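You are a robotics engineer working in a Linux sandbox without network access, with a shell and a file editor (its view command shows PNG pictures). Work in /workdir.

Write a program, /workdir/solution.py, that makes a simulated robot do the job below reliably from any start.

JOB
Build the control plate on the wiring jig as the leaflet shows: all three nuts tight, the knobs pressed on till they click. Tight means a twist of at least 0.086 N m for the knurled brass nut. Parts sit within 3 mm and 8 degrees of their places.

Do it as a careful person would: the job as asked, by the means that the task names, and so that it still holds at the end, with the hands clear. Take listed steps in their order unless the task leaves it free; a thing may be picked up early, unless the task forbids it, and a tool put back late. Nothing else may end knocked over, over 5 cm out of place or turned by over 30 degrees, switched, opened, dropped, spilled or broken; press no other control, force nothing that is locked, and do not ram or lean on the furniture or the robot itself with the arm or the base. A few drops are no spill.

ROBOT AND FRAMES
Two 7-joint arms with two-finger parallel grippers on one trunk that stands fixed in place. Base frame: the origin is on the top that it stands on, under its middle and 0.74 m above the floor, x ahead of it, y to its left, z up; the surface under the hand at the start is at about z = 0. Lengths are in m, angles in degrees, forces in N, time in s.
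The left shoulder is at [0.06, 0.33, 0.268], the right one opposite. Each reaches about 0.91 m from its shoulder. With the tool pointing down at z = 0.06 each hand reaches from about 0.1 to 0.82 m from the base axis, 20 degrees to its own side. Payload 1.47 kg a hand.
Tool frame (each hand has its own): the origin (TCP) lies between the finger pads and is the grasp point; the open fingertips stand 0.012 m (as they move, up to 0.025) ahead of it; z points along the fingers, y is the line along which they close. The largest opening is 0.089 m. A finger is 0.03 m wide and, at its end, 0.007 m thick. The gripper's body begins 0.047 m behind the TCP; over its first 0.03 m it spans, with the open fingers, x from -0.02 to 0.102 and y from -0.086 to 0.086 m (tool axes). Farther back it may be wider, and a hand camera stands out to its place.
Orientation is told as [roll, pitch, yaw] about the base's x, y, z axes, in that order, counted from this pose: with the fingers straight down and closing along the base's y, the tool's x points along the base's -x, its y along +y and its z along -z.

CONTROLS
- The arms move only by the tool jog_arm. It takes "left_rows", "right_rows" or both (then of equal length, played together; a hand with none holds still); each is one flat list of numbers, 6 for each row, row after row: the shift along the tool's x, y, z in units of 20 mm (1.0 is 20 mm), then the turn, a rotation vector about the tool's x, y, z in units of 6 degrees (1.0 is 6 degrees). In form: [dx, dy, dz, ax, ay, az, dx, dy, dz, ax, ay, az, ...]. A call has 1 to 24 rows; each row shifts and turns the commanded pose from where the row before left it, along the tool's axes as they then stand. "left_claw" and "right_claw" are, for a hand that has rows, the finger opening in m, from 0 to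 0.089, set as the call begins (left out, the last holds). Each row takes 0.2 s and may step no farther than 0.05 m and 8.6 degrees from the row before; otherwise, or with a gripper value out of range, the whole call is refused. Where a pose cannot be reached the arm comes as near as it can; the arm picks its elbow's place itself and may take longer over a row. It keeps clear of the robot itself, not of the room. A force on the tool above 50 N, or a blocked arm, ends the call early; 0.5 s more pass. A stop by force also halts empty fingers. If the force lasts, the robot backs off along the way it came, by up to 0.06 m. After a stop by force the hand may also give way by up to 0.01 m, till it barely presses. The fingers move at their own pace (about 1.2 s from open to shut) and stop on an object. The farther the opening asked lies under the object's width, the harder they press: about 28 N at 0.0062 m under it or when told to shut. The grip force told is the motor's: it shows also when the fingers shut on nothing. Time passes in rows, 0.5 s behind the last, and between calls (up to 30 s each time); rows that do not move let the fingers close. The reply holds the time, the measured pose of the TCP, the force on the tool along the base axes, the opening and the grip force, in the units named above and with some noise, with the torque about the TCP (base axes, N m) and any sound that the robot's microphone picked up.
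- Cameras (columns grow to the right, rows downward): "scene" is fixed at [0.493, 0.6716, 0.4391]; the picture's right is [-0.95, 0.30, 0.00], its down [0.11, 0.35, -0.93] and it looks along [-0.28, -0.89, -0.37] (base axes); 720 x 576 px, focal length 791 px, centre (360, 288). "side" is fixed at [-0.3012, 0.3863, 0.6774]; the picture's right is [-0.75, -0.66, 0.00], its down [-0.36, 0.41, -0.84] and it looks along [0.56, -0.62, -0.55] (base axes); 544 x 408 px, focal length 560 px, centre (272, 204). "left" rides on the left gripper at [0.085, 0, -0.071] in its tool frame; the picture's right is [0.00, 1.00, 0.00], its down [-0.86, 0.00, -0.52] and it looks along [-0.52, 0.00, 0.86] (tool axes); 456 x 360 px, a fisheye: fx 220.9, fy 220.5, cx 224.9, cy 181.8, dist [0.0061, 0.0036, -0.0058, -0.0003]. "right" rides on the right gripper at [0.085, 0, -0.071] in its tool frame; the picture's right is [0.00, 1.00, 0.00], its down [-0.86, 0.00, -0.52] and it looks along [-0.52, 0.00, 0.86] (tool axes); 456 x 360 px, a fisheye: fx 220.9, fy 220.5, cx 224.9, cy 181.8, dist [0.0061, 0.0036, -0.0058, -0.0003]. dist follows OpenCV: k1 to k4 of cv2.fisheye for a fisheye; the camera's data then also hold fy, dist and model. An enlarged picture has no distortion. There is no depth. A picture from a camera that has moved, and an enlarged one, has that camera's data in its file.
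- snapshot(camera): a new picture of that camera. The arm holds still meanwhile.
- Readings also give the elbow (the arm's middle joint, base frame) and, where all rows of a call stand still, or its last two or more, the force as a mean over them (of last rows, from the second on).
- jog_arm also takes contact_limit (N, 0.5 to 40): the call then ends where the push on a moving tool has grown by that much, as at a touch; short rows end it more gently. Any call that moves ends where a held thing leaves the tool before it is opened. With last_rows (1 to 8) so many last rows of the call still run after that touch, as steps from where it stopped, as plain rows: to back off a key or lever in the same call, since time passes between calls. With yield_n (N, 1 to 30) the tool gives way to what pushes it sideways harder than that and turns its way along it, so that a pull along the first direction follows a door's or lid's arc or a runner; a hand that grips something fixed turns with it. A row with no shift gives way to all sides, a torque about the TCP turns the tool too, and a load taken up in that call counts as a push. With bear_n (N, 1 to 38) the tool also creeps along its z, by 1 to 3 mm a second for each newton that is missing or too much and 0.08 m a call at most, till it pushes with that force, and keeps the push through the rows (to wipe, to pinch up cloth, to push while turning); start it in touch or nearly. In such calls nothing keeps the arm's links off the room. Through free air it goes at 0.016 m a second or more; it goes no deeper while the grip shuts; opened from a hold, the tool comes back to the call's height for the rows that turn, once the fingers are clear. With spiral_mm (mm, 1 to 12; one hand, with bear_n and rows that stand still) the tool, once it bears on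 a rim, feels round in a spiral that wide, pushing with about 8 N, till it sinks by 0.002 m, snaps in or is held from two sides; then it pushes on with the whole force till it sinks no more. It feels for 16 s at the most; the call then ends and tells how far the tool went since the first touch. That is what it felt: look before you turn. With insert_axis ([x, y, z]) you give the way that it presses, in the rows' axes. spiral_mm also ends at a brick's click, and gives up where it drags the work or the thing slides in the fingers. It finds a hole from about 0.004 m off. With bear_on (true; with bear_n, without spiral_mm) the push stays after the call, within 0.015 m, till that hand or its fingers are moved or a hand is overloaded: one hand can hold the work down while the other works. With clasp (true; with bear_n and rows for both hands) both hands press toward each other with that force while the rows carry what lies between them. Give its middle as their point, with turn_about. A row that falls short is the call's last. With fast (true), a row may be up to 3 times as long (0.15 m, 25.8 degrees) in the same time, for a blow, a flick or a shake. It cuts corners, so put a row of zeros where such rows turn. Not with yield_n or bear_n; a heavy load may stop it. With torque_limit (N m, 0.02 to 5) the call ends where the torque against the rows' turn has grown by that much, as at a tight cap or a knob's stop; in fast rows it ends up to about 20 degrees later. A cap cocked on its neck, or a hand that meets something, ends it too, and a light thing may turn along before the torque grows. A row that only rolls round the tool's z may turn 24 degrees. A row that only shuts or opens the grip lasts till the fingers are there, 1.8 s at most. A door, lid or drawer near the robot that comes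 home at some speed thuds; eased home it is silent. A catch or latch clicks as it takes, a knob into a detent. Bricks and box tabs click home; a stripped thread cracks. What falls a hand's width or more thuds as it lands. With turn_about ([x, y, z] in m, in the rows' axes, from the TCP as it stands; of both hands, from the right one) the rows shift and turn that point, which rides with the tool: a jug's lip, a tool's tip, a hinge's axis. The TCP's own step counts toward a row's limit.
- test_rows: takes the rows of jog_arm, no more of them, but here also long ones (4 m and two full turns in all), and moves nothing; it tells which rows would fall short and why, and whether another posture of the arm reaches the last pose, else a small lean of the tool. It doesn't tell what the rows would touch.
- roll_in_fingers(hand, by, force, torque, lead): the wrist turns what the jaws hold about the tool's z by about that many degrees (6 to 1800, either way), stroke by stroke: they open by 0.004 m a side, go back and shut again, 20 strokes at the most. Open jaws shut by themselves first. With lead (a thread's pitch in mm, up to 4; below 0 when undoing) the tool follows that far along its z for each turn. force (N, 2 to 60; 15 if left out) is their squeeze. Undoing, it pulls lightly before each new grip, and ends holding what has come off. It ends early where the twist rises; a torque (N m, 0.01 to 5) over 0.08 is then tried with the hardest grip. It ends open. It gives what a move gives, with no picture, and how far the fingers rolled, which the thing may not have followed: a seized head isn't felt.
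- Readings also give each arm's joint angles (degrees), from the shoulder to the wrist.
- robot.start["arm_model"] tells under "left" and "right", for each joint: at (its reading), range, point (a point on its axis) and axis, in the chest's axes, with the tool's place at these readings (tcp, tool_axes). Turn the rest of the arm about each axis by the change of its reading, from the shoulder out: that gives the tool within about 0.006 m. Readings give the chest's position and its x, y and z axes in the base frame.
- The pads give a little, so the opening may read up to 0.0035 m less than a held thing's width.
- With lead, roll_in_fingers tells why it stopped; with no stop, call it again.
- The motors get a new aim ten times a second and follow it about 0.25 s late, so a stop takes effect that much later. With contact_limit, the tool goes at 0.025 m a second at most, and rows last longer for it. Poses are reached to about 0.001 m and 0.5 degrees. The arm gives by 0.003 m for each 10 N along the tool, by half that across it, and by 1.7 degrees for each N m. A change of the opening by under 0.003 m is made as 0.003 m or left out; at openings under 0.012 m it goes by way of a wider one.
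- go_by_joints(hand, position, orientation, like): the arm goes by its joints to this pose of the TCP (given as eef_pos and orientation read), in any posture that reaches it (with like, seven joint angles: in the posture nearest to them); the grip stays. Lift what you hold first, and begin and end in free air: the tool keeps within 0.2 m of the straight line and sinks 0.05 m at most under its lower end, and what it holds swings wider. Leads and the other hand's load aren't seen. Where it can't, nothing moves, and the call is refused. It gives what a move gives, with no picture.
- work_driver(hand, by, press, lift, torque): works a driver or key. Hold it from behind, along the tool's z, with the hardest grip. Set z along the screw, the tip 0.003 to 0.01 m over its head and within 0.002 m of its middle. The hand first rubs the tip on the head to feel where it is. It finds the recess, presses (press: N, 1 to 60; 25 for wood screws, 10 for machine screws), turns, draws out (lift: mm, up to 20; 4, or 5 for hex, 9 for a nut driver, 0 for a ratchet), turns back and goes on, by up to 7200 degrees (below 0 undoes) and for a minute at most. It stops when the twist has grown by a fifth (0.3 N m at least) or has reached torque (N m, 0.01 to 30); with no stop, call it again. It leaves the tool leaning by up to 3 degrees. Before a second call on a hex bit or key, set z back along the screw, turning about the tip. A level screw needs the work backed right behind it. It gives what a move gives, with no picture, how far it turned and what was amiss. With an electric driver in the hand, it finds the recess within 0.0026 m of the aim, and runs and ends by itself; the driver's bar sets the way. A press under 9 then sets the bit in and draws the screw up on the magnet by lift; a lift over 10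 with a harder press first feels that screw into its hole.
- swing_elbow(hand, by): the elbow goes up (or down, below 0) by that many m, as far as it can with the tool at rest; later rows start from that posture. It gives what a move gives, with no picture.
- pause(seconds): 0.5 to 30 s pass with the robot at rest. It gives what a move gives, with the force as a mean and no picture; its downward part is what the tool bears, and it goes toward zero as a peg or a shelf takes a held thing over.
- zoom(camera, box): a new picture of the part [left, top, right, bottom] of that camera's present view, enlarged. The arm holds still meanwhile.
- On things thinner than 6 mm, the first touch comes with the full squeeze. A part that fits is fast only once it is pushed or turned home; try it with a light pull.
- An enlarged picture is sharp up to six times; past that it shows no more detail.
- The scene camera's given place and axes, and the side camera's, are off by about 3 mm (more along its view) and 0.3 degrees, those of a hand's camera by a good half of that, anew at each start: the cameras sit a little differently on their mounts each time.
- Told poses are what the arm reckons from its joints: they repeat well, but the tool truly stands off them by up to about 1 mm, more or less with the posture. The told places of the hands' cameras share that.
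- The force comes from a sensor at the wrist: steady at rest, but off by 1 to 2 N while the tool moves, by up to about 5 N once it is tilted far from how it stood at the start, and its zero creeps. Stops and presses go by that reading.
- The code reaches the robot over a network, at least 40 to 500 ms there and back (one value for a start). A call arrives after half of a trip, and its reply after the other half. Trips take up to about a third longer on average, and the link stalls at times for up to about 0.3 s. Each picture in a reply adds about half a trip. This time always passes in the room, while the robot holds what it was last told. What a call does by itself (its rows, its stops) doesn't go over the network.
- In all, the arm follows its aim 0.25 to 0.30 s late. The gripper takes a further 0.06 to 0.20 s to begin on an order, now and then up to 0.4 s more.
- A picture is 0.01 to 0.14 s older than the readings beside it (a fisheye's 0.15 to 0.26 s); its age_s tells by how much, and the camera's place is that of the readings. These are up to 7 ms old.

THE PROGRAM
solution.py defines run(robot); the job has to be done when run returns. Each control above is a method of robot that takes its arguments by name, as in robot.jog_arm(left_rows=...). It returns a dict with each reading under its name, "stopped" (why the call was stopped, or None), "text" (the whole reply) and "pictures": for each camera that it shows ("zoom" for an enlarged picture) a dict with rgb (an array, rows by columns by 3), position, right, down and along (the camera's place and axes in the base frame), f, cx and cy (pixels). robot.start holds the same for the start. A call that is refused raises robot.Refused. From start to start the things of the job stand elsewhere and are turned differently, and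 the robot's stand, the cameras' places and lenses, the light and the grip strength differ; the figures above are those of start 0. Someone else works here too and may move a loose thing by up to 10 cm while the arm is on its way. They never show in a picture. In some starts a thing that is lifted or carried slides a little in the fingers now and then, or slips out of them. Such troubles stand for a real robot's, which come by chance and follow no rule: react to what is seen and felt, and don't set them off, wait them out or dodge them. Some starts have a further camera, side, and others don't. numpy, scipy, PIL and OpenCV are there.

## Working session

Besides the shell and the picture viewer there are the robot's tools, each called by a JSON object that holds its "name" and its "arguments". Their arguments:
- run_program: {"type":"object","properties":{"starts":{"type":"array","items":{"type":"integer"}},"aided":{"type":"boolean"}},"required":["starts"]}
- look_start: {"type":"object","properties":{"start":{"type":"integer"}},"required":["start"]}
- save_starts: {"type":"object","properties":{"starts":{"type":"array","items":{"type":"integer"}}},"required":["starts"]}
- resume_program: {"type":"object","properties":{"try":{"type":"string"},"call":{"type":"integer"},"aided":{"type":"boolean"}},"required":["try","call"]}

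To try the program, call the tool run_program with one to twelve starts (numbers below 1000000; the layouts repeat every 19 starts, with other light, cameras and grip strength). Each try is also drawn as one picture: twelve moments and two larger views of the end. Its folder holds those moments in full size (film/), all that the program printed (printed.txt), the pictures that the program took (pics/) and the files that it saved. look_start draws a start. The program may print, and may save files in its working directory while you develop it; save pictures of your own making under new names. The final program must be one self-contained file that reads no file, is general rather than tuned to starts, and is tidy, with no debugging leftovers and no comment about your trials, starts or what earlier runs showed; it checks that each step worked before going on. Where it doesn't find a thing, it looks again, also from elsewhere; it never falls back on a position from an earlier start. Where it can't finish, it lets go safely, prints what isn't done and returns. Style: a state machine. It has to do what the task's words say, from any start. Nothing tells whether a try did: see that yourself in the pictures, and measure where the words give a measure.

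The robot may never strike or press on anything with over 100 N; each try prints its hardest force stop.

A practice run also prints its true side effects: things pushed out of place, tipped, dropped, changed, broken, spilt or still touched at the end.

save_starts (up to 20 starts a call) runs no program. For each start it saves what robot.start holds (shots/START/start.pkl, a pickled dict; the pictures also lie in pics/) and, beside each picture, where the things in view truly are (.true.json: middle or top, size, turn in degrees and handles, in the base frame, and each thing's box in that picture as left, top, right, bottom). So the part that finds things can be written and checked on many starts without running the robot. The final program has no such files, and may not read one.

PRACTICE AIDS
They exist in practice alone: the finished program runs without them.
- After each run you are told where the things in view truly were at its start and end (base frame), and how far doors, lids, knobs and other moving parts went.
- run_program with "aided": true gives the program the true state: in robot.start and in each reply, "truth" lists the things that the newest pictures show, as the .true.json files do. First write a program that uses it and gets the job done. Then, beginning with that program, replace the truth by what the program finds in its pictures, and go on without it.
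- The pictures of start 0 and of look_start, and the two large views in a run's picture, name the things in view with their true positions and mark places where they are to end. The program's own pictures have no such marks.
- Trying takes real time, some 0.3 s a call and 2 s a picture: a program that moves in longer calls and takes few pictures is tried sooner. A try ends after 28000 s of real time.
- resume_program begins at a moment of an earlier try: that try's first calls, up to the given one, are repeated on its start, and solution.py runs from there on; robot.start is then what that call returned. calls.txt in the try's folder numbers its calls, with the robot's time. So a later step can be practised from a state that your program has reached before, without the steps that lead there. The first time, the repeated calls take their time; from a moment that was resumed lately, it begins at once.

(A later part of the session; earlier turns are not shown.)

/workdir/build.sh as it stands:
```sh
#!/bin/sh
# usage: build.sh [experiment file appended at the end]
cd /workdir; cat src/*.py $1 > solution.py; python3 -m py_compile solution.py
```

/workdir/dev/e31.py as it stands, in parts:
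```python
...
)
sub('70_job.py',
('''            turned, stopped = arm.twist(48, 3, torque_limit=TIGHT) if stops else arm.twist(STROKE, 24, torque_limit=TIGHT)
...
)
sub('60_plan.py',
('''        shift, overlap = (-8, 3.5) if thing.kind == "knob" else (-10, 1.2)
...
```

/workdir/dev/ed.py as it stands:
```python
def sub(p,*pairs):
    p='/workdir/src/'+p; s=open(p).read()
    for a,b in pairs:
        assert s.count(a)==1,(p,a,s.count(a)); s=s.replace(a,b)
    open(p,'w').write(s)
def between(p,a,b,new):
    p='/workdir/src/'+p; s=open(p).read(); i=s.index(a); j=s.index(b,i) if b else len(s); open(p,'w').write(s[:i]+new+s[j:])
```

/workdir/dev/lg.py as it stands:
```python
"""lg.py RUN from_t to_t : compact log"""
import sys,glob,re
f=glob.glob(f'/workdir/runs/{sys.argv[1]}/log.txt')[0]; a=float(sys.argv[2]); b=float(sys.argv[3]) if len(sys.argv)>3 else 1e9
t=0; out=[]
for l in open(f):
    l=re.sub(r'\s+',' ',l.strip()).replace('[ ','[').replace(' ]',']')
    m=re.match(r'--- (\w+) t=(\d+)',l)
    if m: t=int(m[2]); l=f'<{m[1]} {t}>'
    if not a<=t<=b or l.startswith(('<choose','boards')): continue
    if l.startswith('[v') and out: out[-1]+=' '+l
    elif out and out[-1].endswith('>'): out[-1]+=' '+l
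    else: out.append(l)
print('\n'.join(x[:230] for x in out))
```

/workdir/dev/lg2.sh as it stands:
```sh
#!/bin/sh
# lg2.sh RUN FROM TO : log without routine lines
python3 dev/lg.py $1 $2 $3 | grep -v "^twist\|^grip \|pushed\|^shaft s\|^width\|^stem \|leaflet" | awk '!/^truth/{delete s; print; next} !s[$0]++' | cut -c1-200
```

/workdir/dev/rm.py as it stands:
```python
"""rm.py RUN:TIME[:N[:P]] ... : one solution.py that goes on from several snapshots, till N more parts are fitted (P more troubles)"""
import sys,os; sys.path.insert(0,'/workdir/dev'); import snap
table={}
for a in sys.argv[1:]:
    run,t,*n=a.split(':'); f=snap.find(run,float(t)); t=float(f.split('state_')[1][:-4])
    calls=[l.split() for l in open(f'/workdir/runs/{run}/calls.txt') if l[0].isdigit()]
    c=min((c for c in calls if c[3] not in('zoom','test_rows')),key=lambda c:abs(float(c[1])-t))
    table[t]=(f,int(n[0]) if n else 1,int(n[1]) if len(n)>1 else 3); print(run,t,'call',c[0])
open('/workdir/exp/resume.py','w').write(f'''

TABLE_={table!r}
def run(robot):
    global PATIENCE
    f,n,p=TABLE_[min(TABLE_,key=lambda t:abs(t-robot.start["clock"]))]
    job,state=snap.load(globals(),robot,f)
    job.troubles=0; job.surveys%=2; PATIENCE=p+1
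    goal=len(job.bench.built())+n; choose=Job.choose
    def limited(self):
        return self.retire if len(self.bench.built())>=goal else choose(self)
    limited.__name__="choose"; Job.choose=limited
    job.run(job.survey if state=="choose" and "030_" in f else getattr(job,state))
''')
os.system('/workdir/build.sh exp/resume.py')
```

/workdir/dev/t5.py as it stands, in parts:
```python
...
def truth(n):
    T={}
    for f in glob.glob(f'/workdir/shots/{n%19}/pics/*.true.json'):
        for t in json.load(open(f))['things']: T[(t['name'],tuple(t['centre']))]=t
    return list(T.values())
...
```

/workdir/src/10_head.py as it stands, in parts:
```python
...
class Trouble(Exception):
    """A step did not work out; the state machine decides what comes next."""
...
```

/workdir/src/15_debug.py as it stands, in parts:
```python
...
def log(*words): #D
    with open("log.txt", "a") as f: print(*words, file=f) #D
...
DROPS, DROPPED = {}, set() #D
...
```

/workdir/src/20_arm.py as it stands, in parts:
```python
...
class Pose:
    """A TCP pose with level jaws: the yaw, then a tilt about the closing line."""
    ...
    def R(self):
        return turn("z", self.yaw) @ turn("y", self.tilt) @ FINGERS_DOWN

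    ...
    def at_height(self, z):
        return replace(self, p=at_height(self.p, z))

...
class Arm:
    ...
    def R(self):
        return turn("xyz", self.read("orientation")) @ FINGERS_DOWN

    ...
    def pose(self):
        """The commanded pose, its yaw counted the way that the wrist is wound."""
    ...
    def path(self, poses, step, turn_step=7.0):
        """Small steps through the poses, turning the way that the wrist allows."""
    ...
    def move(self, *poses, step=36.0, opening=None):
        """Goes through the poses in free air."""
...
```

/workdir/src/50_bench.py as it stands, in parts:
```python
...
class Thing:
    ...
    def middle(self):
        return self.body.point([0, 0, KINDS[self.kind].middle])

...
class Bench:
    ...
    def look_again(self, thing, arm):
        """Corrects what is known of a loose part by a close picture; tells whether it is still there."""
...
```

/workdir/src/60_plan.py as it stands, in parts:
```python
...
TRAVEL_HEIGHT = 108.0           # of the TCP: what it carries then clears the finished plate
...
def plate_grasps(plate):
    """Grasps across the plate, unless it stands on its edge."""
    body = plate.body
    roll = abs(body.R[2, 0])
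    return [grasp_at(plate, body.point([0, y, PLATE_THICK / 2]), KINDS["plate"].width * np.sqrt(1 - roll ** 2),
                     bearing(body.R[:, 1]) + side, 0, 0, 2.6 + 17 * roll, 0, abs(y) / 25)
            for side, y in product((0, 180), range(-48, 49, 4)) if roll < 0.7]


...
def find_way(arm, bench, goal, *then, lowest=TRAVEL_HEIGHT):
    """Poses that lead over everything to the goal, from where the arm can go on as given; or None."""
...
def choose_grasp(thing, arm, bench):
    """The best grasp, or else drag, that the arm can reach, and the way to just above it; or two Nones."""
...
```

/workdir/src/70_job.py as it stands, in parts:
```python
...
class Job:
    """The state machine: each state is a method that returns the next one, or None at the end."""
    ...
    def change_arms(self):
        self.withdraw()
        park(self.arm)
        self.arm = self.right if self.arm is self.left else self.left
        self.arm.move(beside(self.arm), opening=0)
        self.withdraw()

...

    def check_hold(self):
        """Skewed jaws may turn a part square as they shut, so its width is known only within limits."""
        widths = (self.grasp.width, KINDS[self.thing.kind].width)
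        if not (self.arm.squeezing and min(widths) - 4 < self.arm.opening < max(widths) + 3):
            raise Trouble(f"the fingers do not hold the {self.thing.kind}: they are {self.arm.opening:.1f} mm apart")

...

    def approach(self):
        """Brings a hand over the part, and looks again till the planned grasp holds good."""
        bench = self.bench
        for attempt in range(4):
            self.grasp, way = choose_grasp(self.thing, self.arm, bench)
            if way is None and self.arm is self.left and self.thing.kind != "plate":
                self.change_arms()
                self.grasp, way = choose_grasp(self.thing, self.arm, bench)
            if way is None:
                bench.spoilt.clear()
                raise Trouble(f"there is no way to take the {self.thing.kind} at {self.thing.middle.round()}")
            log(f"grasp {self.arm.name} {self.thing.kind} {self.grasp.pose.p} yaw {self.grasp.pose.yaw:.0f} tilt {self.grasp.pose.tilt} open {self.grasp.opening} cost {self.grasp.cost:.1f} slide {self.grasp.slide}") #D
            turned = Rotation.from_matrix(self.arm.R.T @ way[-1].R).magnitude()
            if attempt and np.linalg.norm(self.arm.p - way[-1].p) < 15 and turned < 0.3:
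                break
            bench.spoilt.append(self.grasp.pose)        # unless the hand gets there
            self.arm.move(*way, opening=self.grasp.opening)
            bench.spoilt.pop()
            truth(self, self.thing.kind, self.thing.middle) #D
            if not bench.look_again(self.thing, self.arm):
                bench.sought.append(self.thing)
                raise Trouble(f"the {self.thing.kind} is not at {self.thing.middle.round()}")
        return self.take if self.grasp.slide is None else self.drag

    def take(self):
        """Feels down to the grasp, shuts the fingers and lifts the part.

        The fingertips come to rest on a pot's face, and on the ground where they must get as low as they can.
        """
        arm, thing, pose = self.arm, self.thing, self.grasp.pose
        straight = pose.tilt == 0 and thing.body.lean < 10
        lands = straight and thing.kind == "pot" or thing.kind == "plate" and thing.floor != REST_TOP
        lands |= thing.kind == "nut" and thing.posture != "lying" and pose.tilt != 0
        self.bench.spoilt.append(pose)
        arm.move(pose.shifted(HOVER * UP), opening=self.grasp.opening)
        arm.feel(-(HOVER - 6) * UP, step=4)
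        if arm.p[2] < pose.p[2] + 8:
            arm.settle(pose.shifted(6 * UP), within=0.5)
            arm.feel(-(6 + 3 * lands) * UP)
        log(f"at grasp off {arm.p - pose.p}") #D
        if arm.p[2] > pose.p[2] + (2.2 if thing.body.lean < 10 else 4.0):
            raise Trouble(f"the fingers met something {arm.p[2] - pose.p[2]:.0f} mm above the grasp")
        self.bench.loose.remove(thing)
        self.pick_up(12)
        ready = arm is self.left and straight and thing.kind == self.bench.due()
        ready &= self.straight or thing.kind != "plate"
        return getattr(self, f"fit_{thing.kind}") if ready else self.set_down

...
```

```bash
cd /workdir; python3 - <<'E'
import sys; sys.path.insert(0,'dev')
from ed import *
sub('60_plan.py',("range(-48, 49, 4)) if roll < 0.7]","range(-64, 65, 4)) if roll < 0.7]"))
between('70_job.py','    def approach(self):','    def take(self):','''    def approach(self):
        """Brings a hand over the part, and looks again till the planned grasp holds good."""
        bench, thing = self.bench, self.thing
        for attempt in range(4):
            self.grasp, way = choose_grasp(thing, self.arm, bench)
            if way is None and not attempt:         # from close by, it may turn out to lie otherwise
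                view = find_way(self.arm, bench, Pose(at_height(thing.middle, TRAVEL_HEIGHT), self.arm.pose.yaw))
                if view is not None:
                    self.arm.move(*view, opening=60)
                    self.look_again()
                    self.grasp, way = choose_grasp(thing, self.arm, bench)
            if way is None and self.arm is self.left and thing.kind != "plate":
                self.change_arms()
                self.grasp, way = choose_grasp(thing, self.arm, bench)
            if way is None:
                bench.spoilt.clear()
                raise Trouble(f"there is no way to take the {thing.kind} at {thing.middle.round()}")
            log(f"grasp {self.arm.name} {self.thing.kind} {self.grasp.pose.p} yaw {self.grasp.pose.yaw:.0f} tilt {self.grasp.pose.tilt} open {self.grasp.opening} cost {self.grasp.cost:.1f} slide {self.grasp.slide}") #D
            turned = Rotation.from_matrix(self.arm.R.T @ way[-1].R).magnitude()
            if attempt and np.linalg.norm(self.arm.p - way[-1].p) < 15 and turned < 0.3:
                break
            bench.spoilt.append(self.grasp.pose)        # unless the hand gets there
            self.arm.move(*way, opening=self.grasp.opening)
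            bench.spoilt.pop()
            truth(self, self.thing.kind, self.thing.middle) #D
            self.look_again()
        return self.take if self.grasp.slide is None else self.drag

''')
sub('70_job.py',('''    def check_hold(self):''','''    def look_again(self):
        if not self.bench.look_again(self.thing, self.arm):
            self.bench.sought.append(self.thing)
            raise Trouble(f"the {self.thing.kind} is not at {self.thing.middle.round()}")

    def check_hold(self):'''))
E
python3 dev/rm.py 054_start60:497:1:6
```

```text
054_start60 496.9 call 405
```

{"name": "resume_program", "arguments": {"try": "054_start60", "call": 405}}

```text
start 60: the program ran to its end; ended at 673 s after 161 calls; force stops 0; side effects: none; picture: runs/055_start60/film.png
truly, at the start (base frame, m): control pot middle [0.285, 0.051, 0.017], turned 150.0 degrees; control pot middle [0.294, 0.17, 0.017], turned 45.0 degrees; control pot middle [0.386, 0.171, 0.017], turned -154.0 degrees; control plate middle [0.41, -0.025, 0.015], turned -67.0 degrees; knurled brass nut middle [0.296, -0.284, 0.024], turned 92.0 degrees; black dome knob middle [0.183, -0.271, 0.009], turned 71.0 degrees; knurled brass nut middle [0.346, -0.283, 0.024], turned 92.0 degrees; black dome knob middle [0.376, 0.064, 0.009], turned 150.0 degrees; knurled brass nut middle [0.396, -0.282, 0.024], turned 92.0 degrees; black dome knob middle [0.37, -0.042, 0.009], turned -160.0 degrees; control plate leaflet middle [0.596, -0.051, 0.133], turned -95.0 degrees; knob board middle [0.347, -0.311, 0.013], turned -88.0 degrees; plate rest middle [0.41, -0.024, 0.007], turned -67.0 degrees; pole piece middle [0.394, 0.296, 0.021], turned -90.0 degrees; pole piece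 middle [0.362, 0.296, 0.021], turned -90.0 degrees; pole piece middle [0.33, 0.296, 0.021], turned -90.0 degrees
truly, at the end (base frame, m): control pot middle [0.3, -0.024, 0.03], turned -89.0 degrees; control pot middle [0.3, -0.069, 0.03], turned -90.0 degrees; control pot middle [0.3, -0.114, 0.03], turned -89.0 degrees; control plate middle [0.305, -0.07, 0.028], turned -90.0 degrees; knurled brass nut middle [0.296, -0.284, 0.024], turned 92.0 degrees; black dome knob middle [0.183, -0.271, 0.009], turned 71.0 degrees; knurled brass nut middle [0.346, -0.283, 0.024], turned 92.0 degrees; black dome knob middle [0.376, 0.064, 0.009], turned 150.0 degrees; knurled brass nut middle [0.396, -0.282, 0.024], turned 92.0 degrees; black dome knob middle [0.402, -0.042, 0.009], turned -175.0 degrees; plate rest middle [0.413, -0.024, 0.007], turned -67.0 degrees; control plate leaflet middle [0.596, -0.051, 0.133], turned -95.0 degrees; pole piece middle [0.298, 0.296, 0.021], turned -90.0 degrees; pole piece middle [0.266, 0.296, 0.021], turned -90.0 degrees; pole piece middle [0.33, 0.296, 0.021], turned -90.0 degrees; pole piece middle [0.362, 0.296, 0.021], turned -90.0 degrees
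Not done: 3 nuts not tight; 3 knobs not clicked
```

```bash
cd /workdir; sh dev/lg2.sh 055_start60 0 700 | cut -c1-200 | tail -32; echo; grep -n -B6 -A3 "TROUBLE in straighten" runs/054_start61/log.txt | cut -c1-200; cat runs/054_start61/printed.txt
```

```text
<recover 529> seated? plate 0 off [-5. -0. -0.] lean 0.1 yaw -1.9 s0.14 [v006]
seated? pot 0 off [-0.4 0.4 -0.1] lean 0.2 yaw -0.3 s0.83 [v007]
seated? pot -1 off [0.3 0.7 -0.1] lean 0.1 yaw 0.4 s0.84 [v008]
seated? pot 1 off [0.1 0.7 -0.1] lean 0.4 yaw -0.3 s0.82 [v009]
<survey 544> posture [54.5 -14.3 0.3 106.9 0.2 87.4 -90.2] [289.5 2.2 379.9]
<take_stock 583> rest [414.5 -23.7 14.1] 23 s0.85
plate [(array([374. , -57.4, 14.1]), 10, 0.93)]
plate upright 0 [374. -57.4 15.2] yaw 10 floor 14 s0.93
knob upright 0 [184.4 -271.8 9.] yaw 0 floor 0 s0.77
knob upright 0 [377.4 63.7 9.] yaw 0 floor 0 s0.75
knob upright 0 [403.7 -43.1 9.] yaw 0 floor 0 s0.78
nut upright 0 [397.2 -282.3 24.] yaw 0 floor 21 s0.87
nut upright 0 [297.6 -285.1 24.] yaw 0 floor 21 s0.91
nut upright 0 [347.5 -283.6 24.] yaw 0 floor 21 s0.89
<straighten 583> seated? pot 0 off [0.3 -0.2 -0.] lean 0.4 yaw -0.1 s0.82 [v010]
seated? pot -1 off [0.7 0.4 -0.] lean 0.2 yaw 0.4 s0.82 [v011]
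seated? pot 1 off [0.1 0.3 -0.] lean 0.3 yaw 0.2 s0.80 [v012]
<approach 602> grasp left plate [384.2 -116.6 37.5] yaw 100 tilt 0 open 44.0 cost 2.6 slide None
look plate lean 8 to -122 [374.1 -55.2 7.9] moved [0.1 2.2 -7.4] yaw 11 floor 0 s0.90 [v013]
grasp left plate [386.4 -117.7 26.1] yaw 101 tilt 0 open 43.85672173272012 cost 2.6 slide None
<take 608> at grasp off [0.3 -0.7 -2.5]
<fit_plate 624> held [-65. -0.1 18.4] moved [-0.6 -0. 0.1] lean 7.4 yaw 0.1 s0.67 [v014]
<set_down 627> set down at [179.5 -80.3 6.2] lean 7 touch True
<approach 636> grasp left plate [179.5 -80.5 26.1] yaw 120 tilt 0 open 44.0 cost 0.0 slide None
look plate lean 0 to 0 [180.1 -82.3 1.1] moved [0.6 -1.9 -0.1] yaw 30 floor 0 s0.80 [v015]
grasp left plate [180.1 -82.3 26.1] yaw 120 tilt 0 open 44.0 cost 0.0 slide None
<take 639> at grasp off [0.1 -0.2 -2.3]
<fit_plate 650> held [0.1 -0.2 24.] moved [0.3 -0.2 -0.8] lean 0.4 yaw -0.2 s0.63 [v016]
lowered to 39.9 touch False off [-0. -0.]
lowered to 27.6 touch True off [-0.4 -0.2]
seated? plate 0 off [0.4 0.7 -0.] lean 0.1 yaw 0.2 s0.87 [v017]
<retire 670>

235-      [v030]
236---- choose t=800 [18 -7 46]
237---- straighten t=800 [18 -7 46]
238-seated? plate 0 off [-1.9  0.2 -0. ] lean 0.1 yaw 1.9 s0.85
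239-      [v031]
240-move None [305.3 -72.2  53.7] [304.3 -70.4  50.1] 3
241:TROUBLE in straighten: the left arm was stopped: it fell short
242---- recover t=837 [ 36 -19  37]
243-seated? knob 0 off [ 4.7 -2.2 -0. ] lean 0.0 yaw 0.0 s0.42
244-      [v032]
Trouble in straighten: the left arm was stopped: it fell short
The left arm keeps its posture: it found no way there; nothing moved
The control plate is built.
```

```bash
cd /workdir; sh dev/lg2.sh 055_start60 0 529 | cut -c1-200; echo; sed -n '225,275p' runs/054_start61/log.txt | grep -v "^      \[v" | cut -c1-200; awk '$2>800 && $2<840' runs/054_start61/calls.txt | cut -c1-220
```

```text
<straighten 497> seated? pot 0 off [0.3 -0.5 -0.] lean 0.3 yaw -0.1 s0.81 [v001]
seated? pot -1 off [0.7 0.4 -0.] lean 0.3 yaw 0.6 s0.83 [v002]
seated? pot 1 off [0.4 0.3 -0.] lean 0.4 yaw -0.0 s0.81 [v003]
<approach 508> grasp left plate [388. -112. 37.5] yaw 100 tilt 0 open 44.0 cost 7.6 slide None
look plate lean 6 to -96 [377. -46.7 8.3] moved [0.2 2.3 -7.] yaw 11 floor 0 s0.91 [v004]
grasp left plate [377. -46.7 36.8] yaw 114 tilt 0.0 open 10.0 cost 2.4 slide [3.8 -9.2 0.]
look plate lean 6 to -95 [377.2 -48. 8.3] moved [0.1 -1.4 0.1] yaw 11 floor 0 s0.88 [v005]
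grasp left plate [377.2 -48. 36.9] yaw 115 tilt 0.0 open 10.0 cost 2.4 slide [-3.8 -9.2 0.]
<drag 520> pinned off [0.6 -0.8 0.2]
pressing [-1. 1.8 4.1]
dragged [-2.1 -9.2 -0.7] [0.4 2.7 4.]
<recover 529> seated? plate 0 off [-5. -0. -0.] lean 0.1 yaw -1.9 s0.14 [v006]
seated? pot 0 off [-0.4 0.4 -0.1] lean 0.2 yaw -0.3 s0.83 [v007]
seated? pot -1 off [0.3 0.7 -0.1] lean 0.1 yaw 0.4 s0.84 [v008]
seated? pot 1 off [0.1 0.7 -0.1] lean 0.4 yaw -0.3 s0.82 [v009]

   grip 16.7 F [ 0.2 -0.7 -0.5] T [100.  70. -20.] off [ 0.1 -0.3  0.3]
   twist 288.0 -> 288 F [ 0.1 -0.8 -0.6] T [130.  30. -30.] off [ 0.1 -0.4 -0.4] None
   twist -288.0 -> -288 F [ 0.1 -0.1 -0.3] T [ 20.  40. -20.] off [ 0.6 -1.1  0.6] None
   grip 16.7 F [ 0.2 -0.5 -0.3] T [ 80.  80. -20.] off [ 0.1 -0.4  0.3]
   twist 288.0 -> 173 F [ 2.2 -0.9 -0.3] T [ 110.  -20. -190.] off [0. 0. 0.] stopped in row 8 (left hand): the torque grew by the amount asked; the commanded pose is now the measured one
   twist -173.3072253100297 -> -173 F [ 0.5 -0.4 -0.5] T [ 70. 100. -20.] off [-1.6 -0.5 -0.1] None
   grip 16.5 F [ 0.3 -0.5 -0.5] T [ 70.  80. -20.] off [-0.3 -0.4 -0.6]
   twist 48 -> 2 F [ 1.  -0.5 -0.3] T [ 90.   0. -80.] off [0. 0. 0.] stopped in row 3 (left hand): the torque grew by the amount asked; the commanded pose is now the measured one
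   shaft s0.92
seated? nut 1 off [-1.1 -0.9 -0.1] lean 0.0 yaw -179.8 s0.87
--- choose t=800 [18 -7 46]
--- straighten t=800 [18 -7 46]
seated? plate 0 off [-1.9  0.2 -0. ] lean 0.1 yaw 1.9 s0.85
move None [305.3 -72.2  53.7] [304.3 -70.4  50.1] 3
TROUBLE in straighten: the left arm was stopped: it fell short
--- recover t=837 [ 36 -19  37]
seated? knob 0 off [ 4.7 -2.2 -0. ] lean 0.0 yaw 0.0 s0.42
seated? knob -1 off [ 2.8 -4.1 -0. ] lean 0.0 yaw 0.0 s0.39
seated? knob 1 off [ 0.9 -4.9 -0. ] lean 0.0 yaw 0.0 s0.33
--- survey t=853 [ 39 -17  48]
posture [ 53.6 -14.3   1.1 106.9   0.5  87.5 -90.4] [289.3   2.7 379.9]
--- take_stock t=908 [-3 16 89]
rest [414.5 -37.9  14.1] -14 s0.90
  knob lying 89 [389.9  95.8   9.4] yaw -151 floor 0 s0.81
  knob upright 0 [ 464.2 -330.8    9. ] yaw 0 floor 0 s0.86
  knob upright 0 [ 347.3 -315.6   23. ] yaw 0 floor 14 s0.91
  boards [([311.0, -276.0], [111.0, 149.0]), ([332.0, 292.0], [43.0, 170.0])] leaflets [([492.0, -92.0], 1, 222)]
--- choose t=908 [-3 16 89]
--- straighten t=908 [-3 16 89]
seated? plate 0 off [-1.8  0.4 -0. ] lean 0.1 yaw 2.0 s0.85
seated? plate 0 off [-1.8  0.  -0. ] lean 0.1 yaw 2.0 s0.87
seated? plate 0 off [-1.1  0.  -0. ] lean 0.0 yaw 1.9 s0.85
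seated? plate 0 off [-0.7  0.2 -0. ] lean 0.0 yaw 2.1 s0.84
--- choose t=1010 [-17   4  44]
--- approach t=1010 [-17   4  44]
grasp left knob [ 347.3 -315.6   44. ] yaw 75 tilt 0 open 28.540018907690303 cost 0.3 slide None
look knob lean 0 to 0 [ 347.5 -315.3   23. ] moved [0.2 0.3 0. ] yaw 0 floor 14 s0.92
grasp left knob [ 347.5 -315.3   44. ] yaw 75 tilt 0 open 28.540018907690303 cost 0.3 slide None
--- take t=1018 [-9  8 72]
at grasp off [ 0.5 -0.3  0.4]
width 18.5
445 800.1 s zoom
446 800.9 s test_rows
447 806.6 s jog_arm
448 808.5 s jog_arm
449 810.0 s jog_arm
450 811.4 s pause
451 811.8 s zoom
452 813.4 s jog_arm
453 814.7 s jog_arm
454 817.2 s jog_arm
455 818.5 s jog_arm
456 819.8 s jog_arm
457 821.1 s jog_arm
458 822.3 s jog_arm
459 823.6 s jog_arm
460 825.0 s jog_arm
461 826.7 s jog_arm
462 828.8 s jog_arm
463 830.9 s jog_arm
464 832.8 s jog_arm
465 834.7 s jog_arm
466 836.9 s jog_arm
467 839.4 s jog_arm
```

```bash
cd /workdir; cat > exp/pdrop.py <<'E'


DROPS.update(pot=0, plate=1.0, nut=0, knob=0)
PATIENCE = 10
_choose = Job.choose
def _limited(self):
    return self.retire if self.bench.fitted["plate"] else _choose(self)
_limited.__name__ = "choose"; Job.choose = _limited
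E
./build.sh exp/pdrop.py
```

```text
(no output)
```

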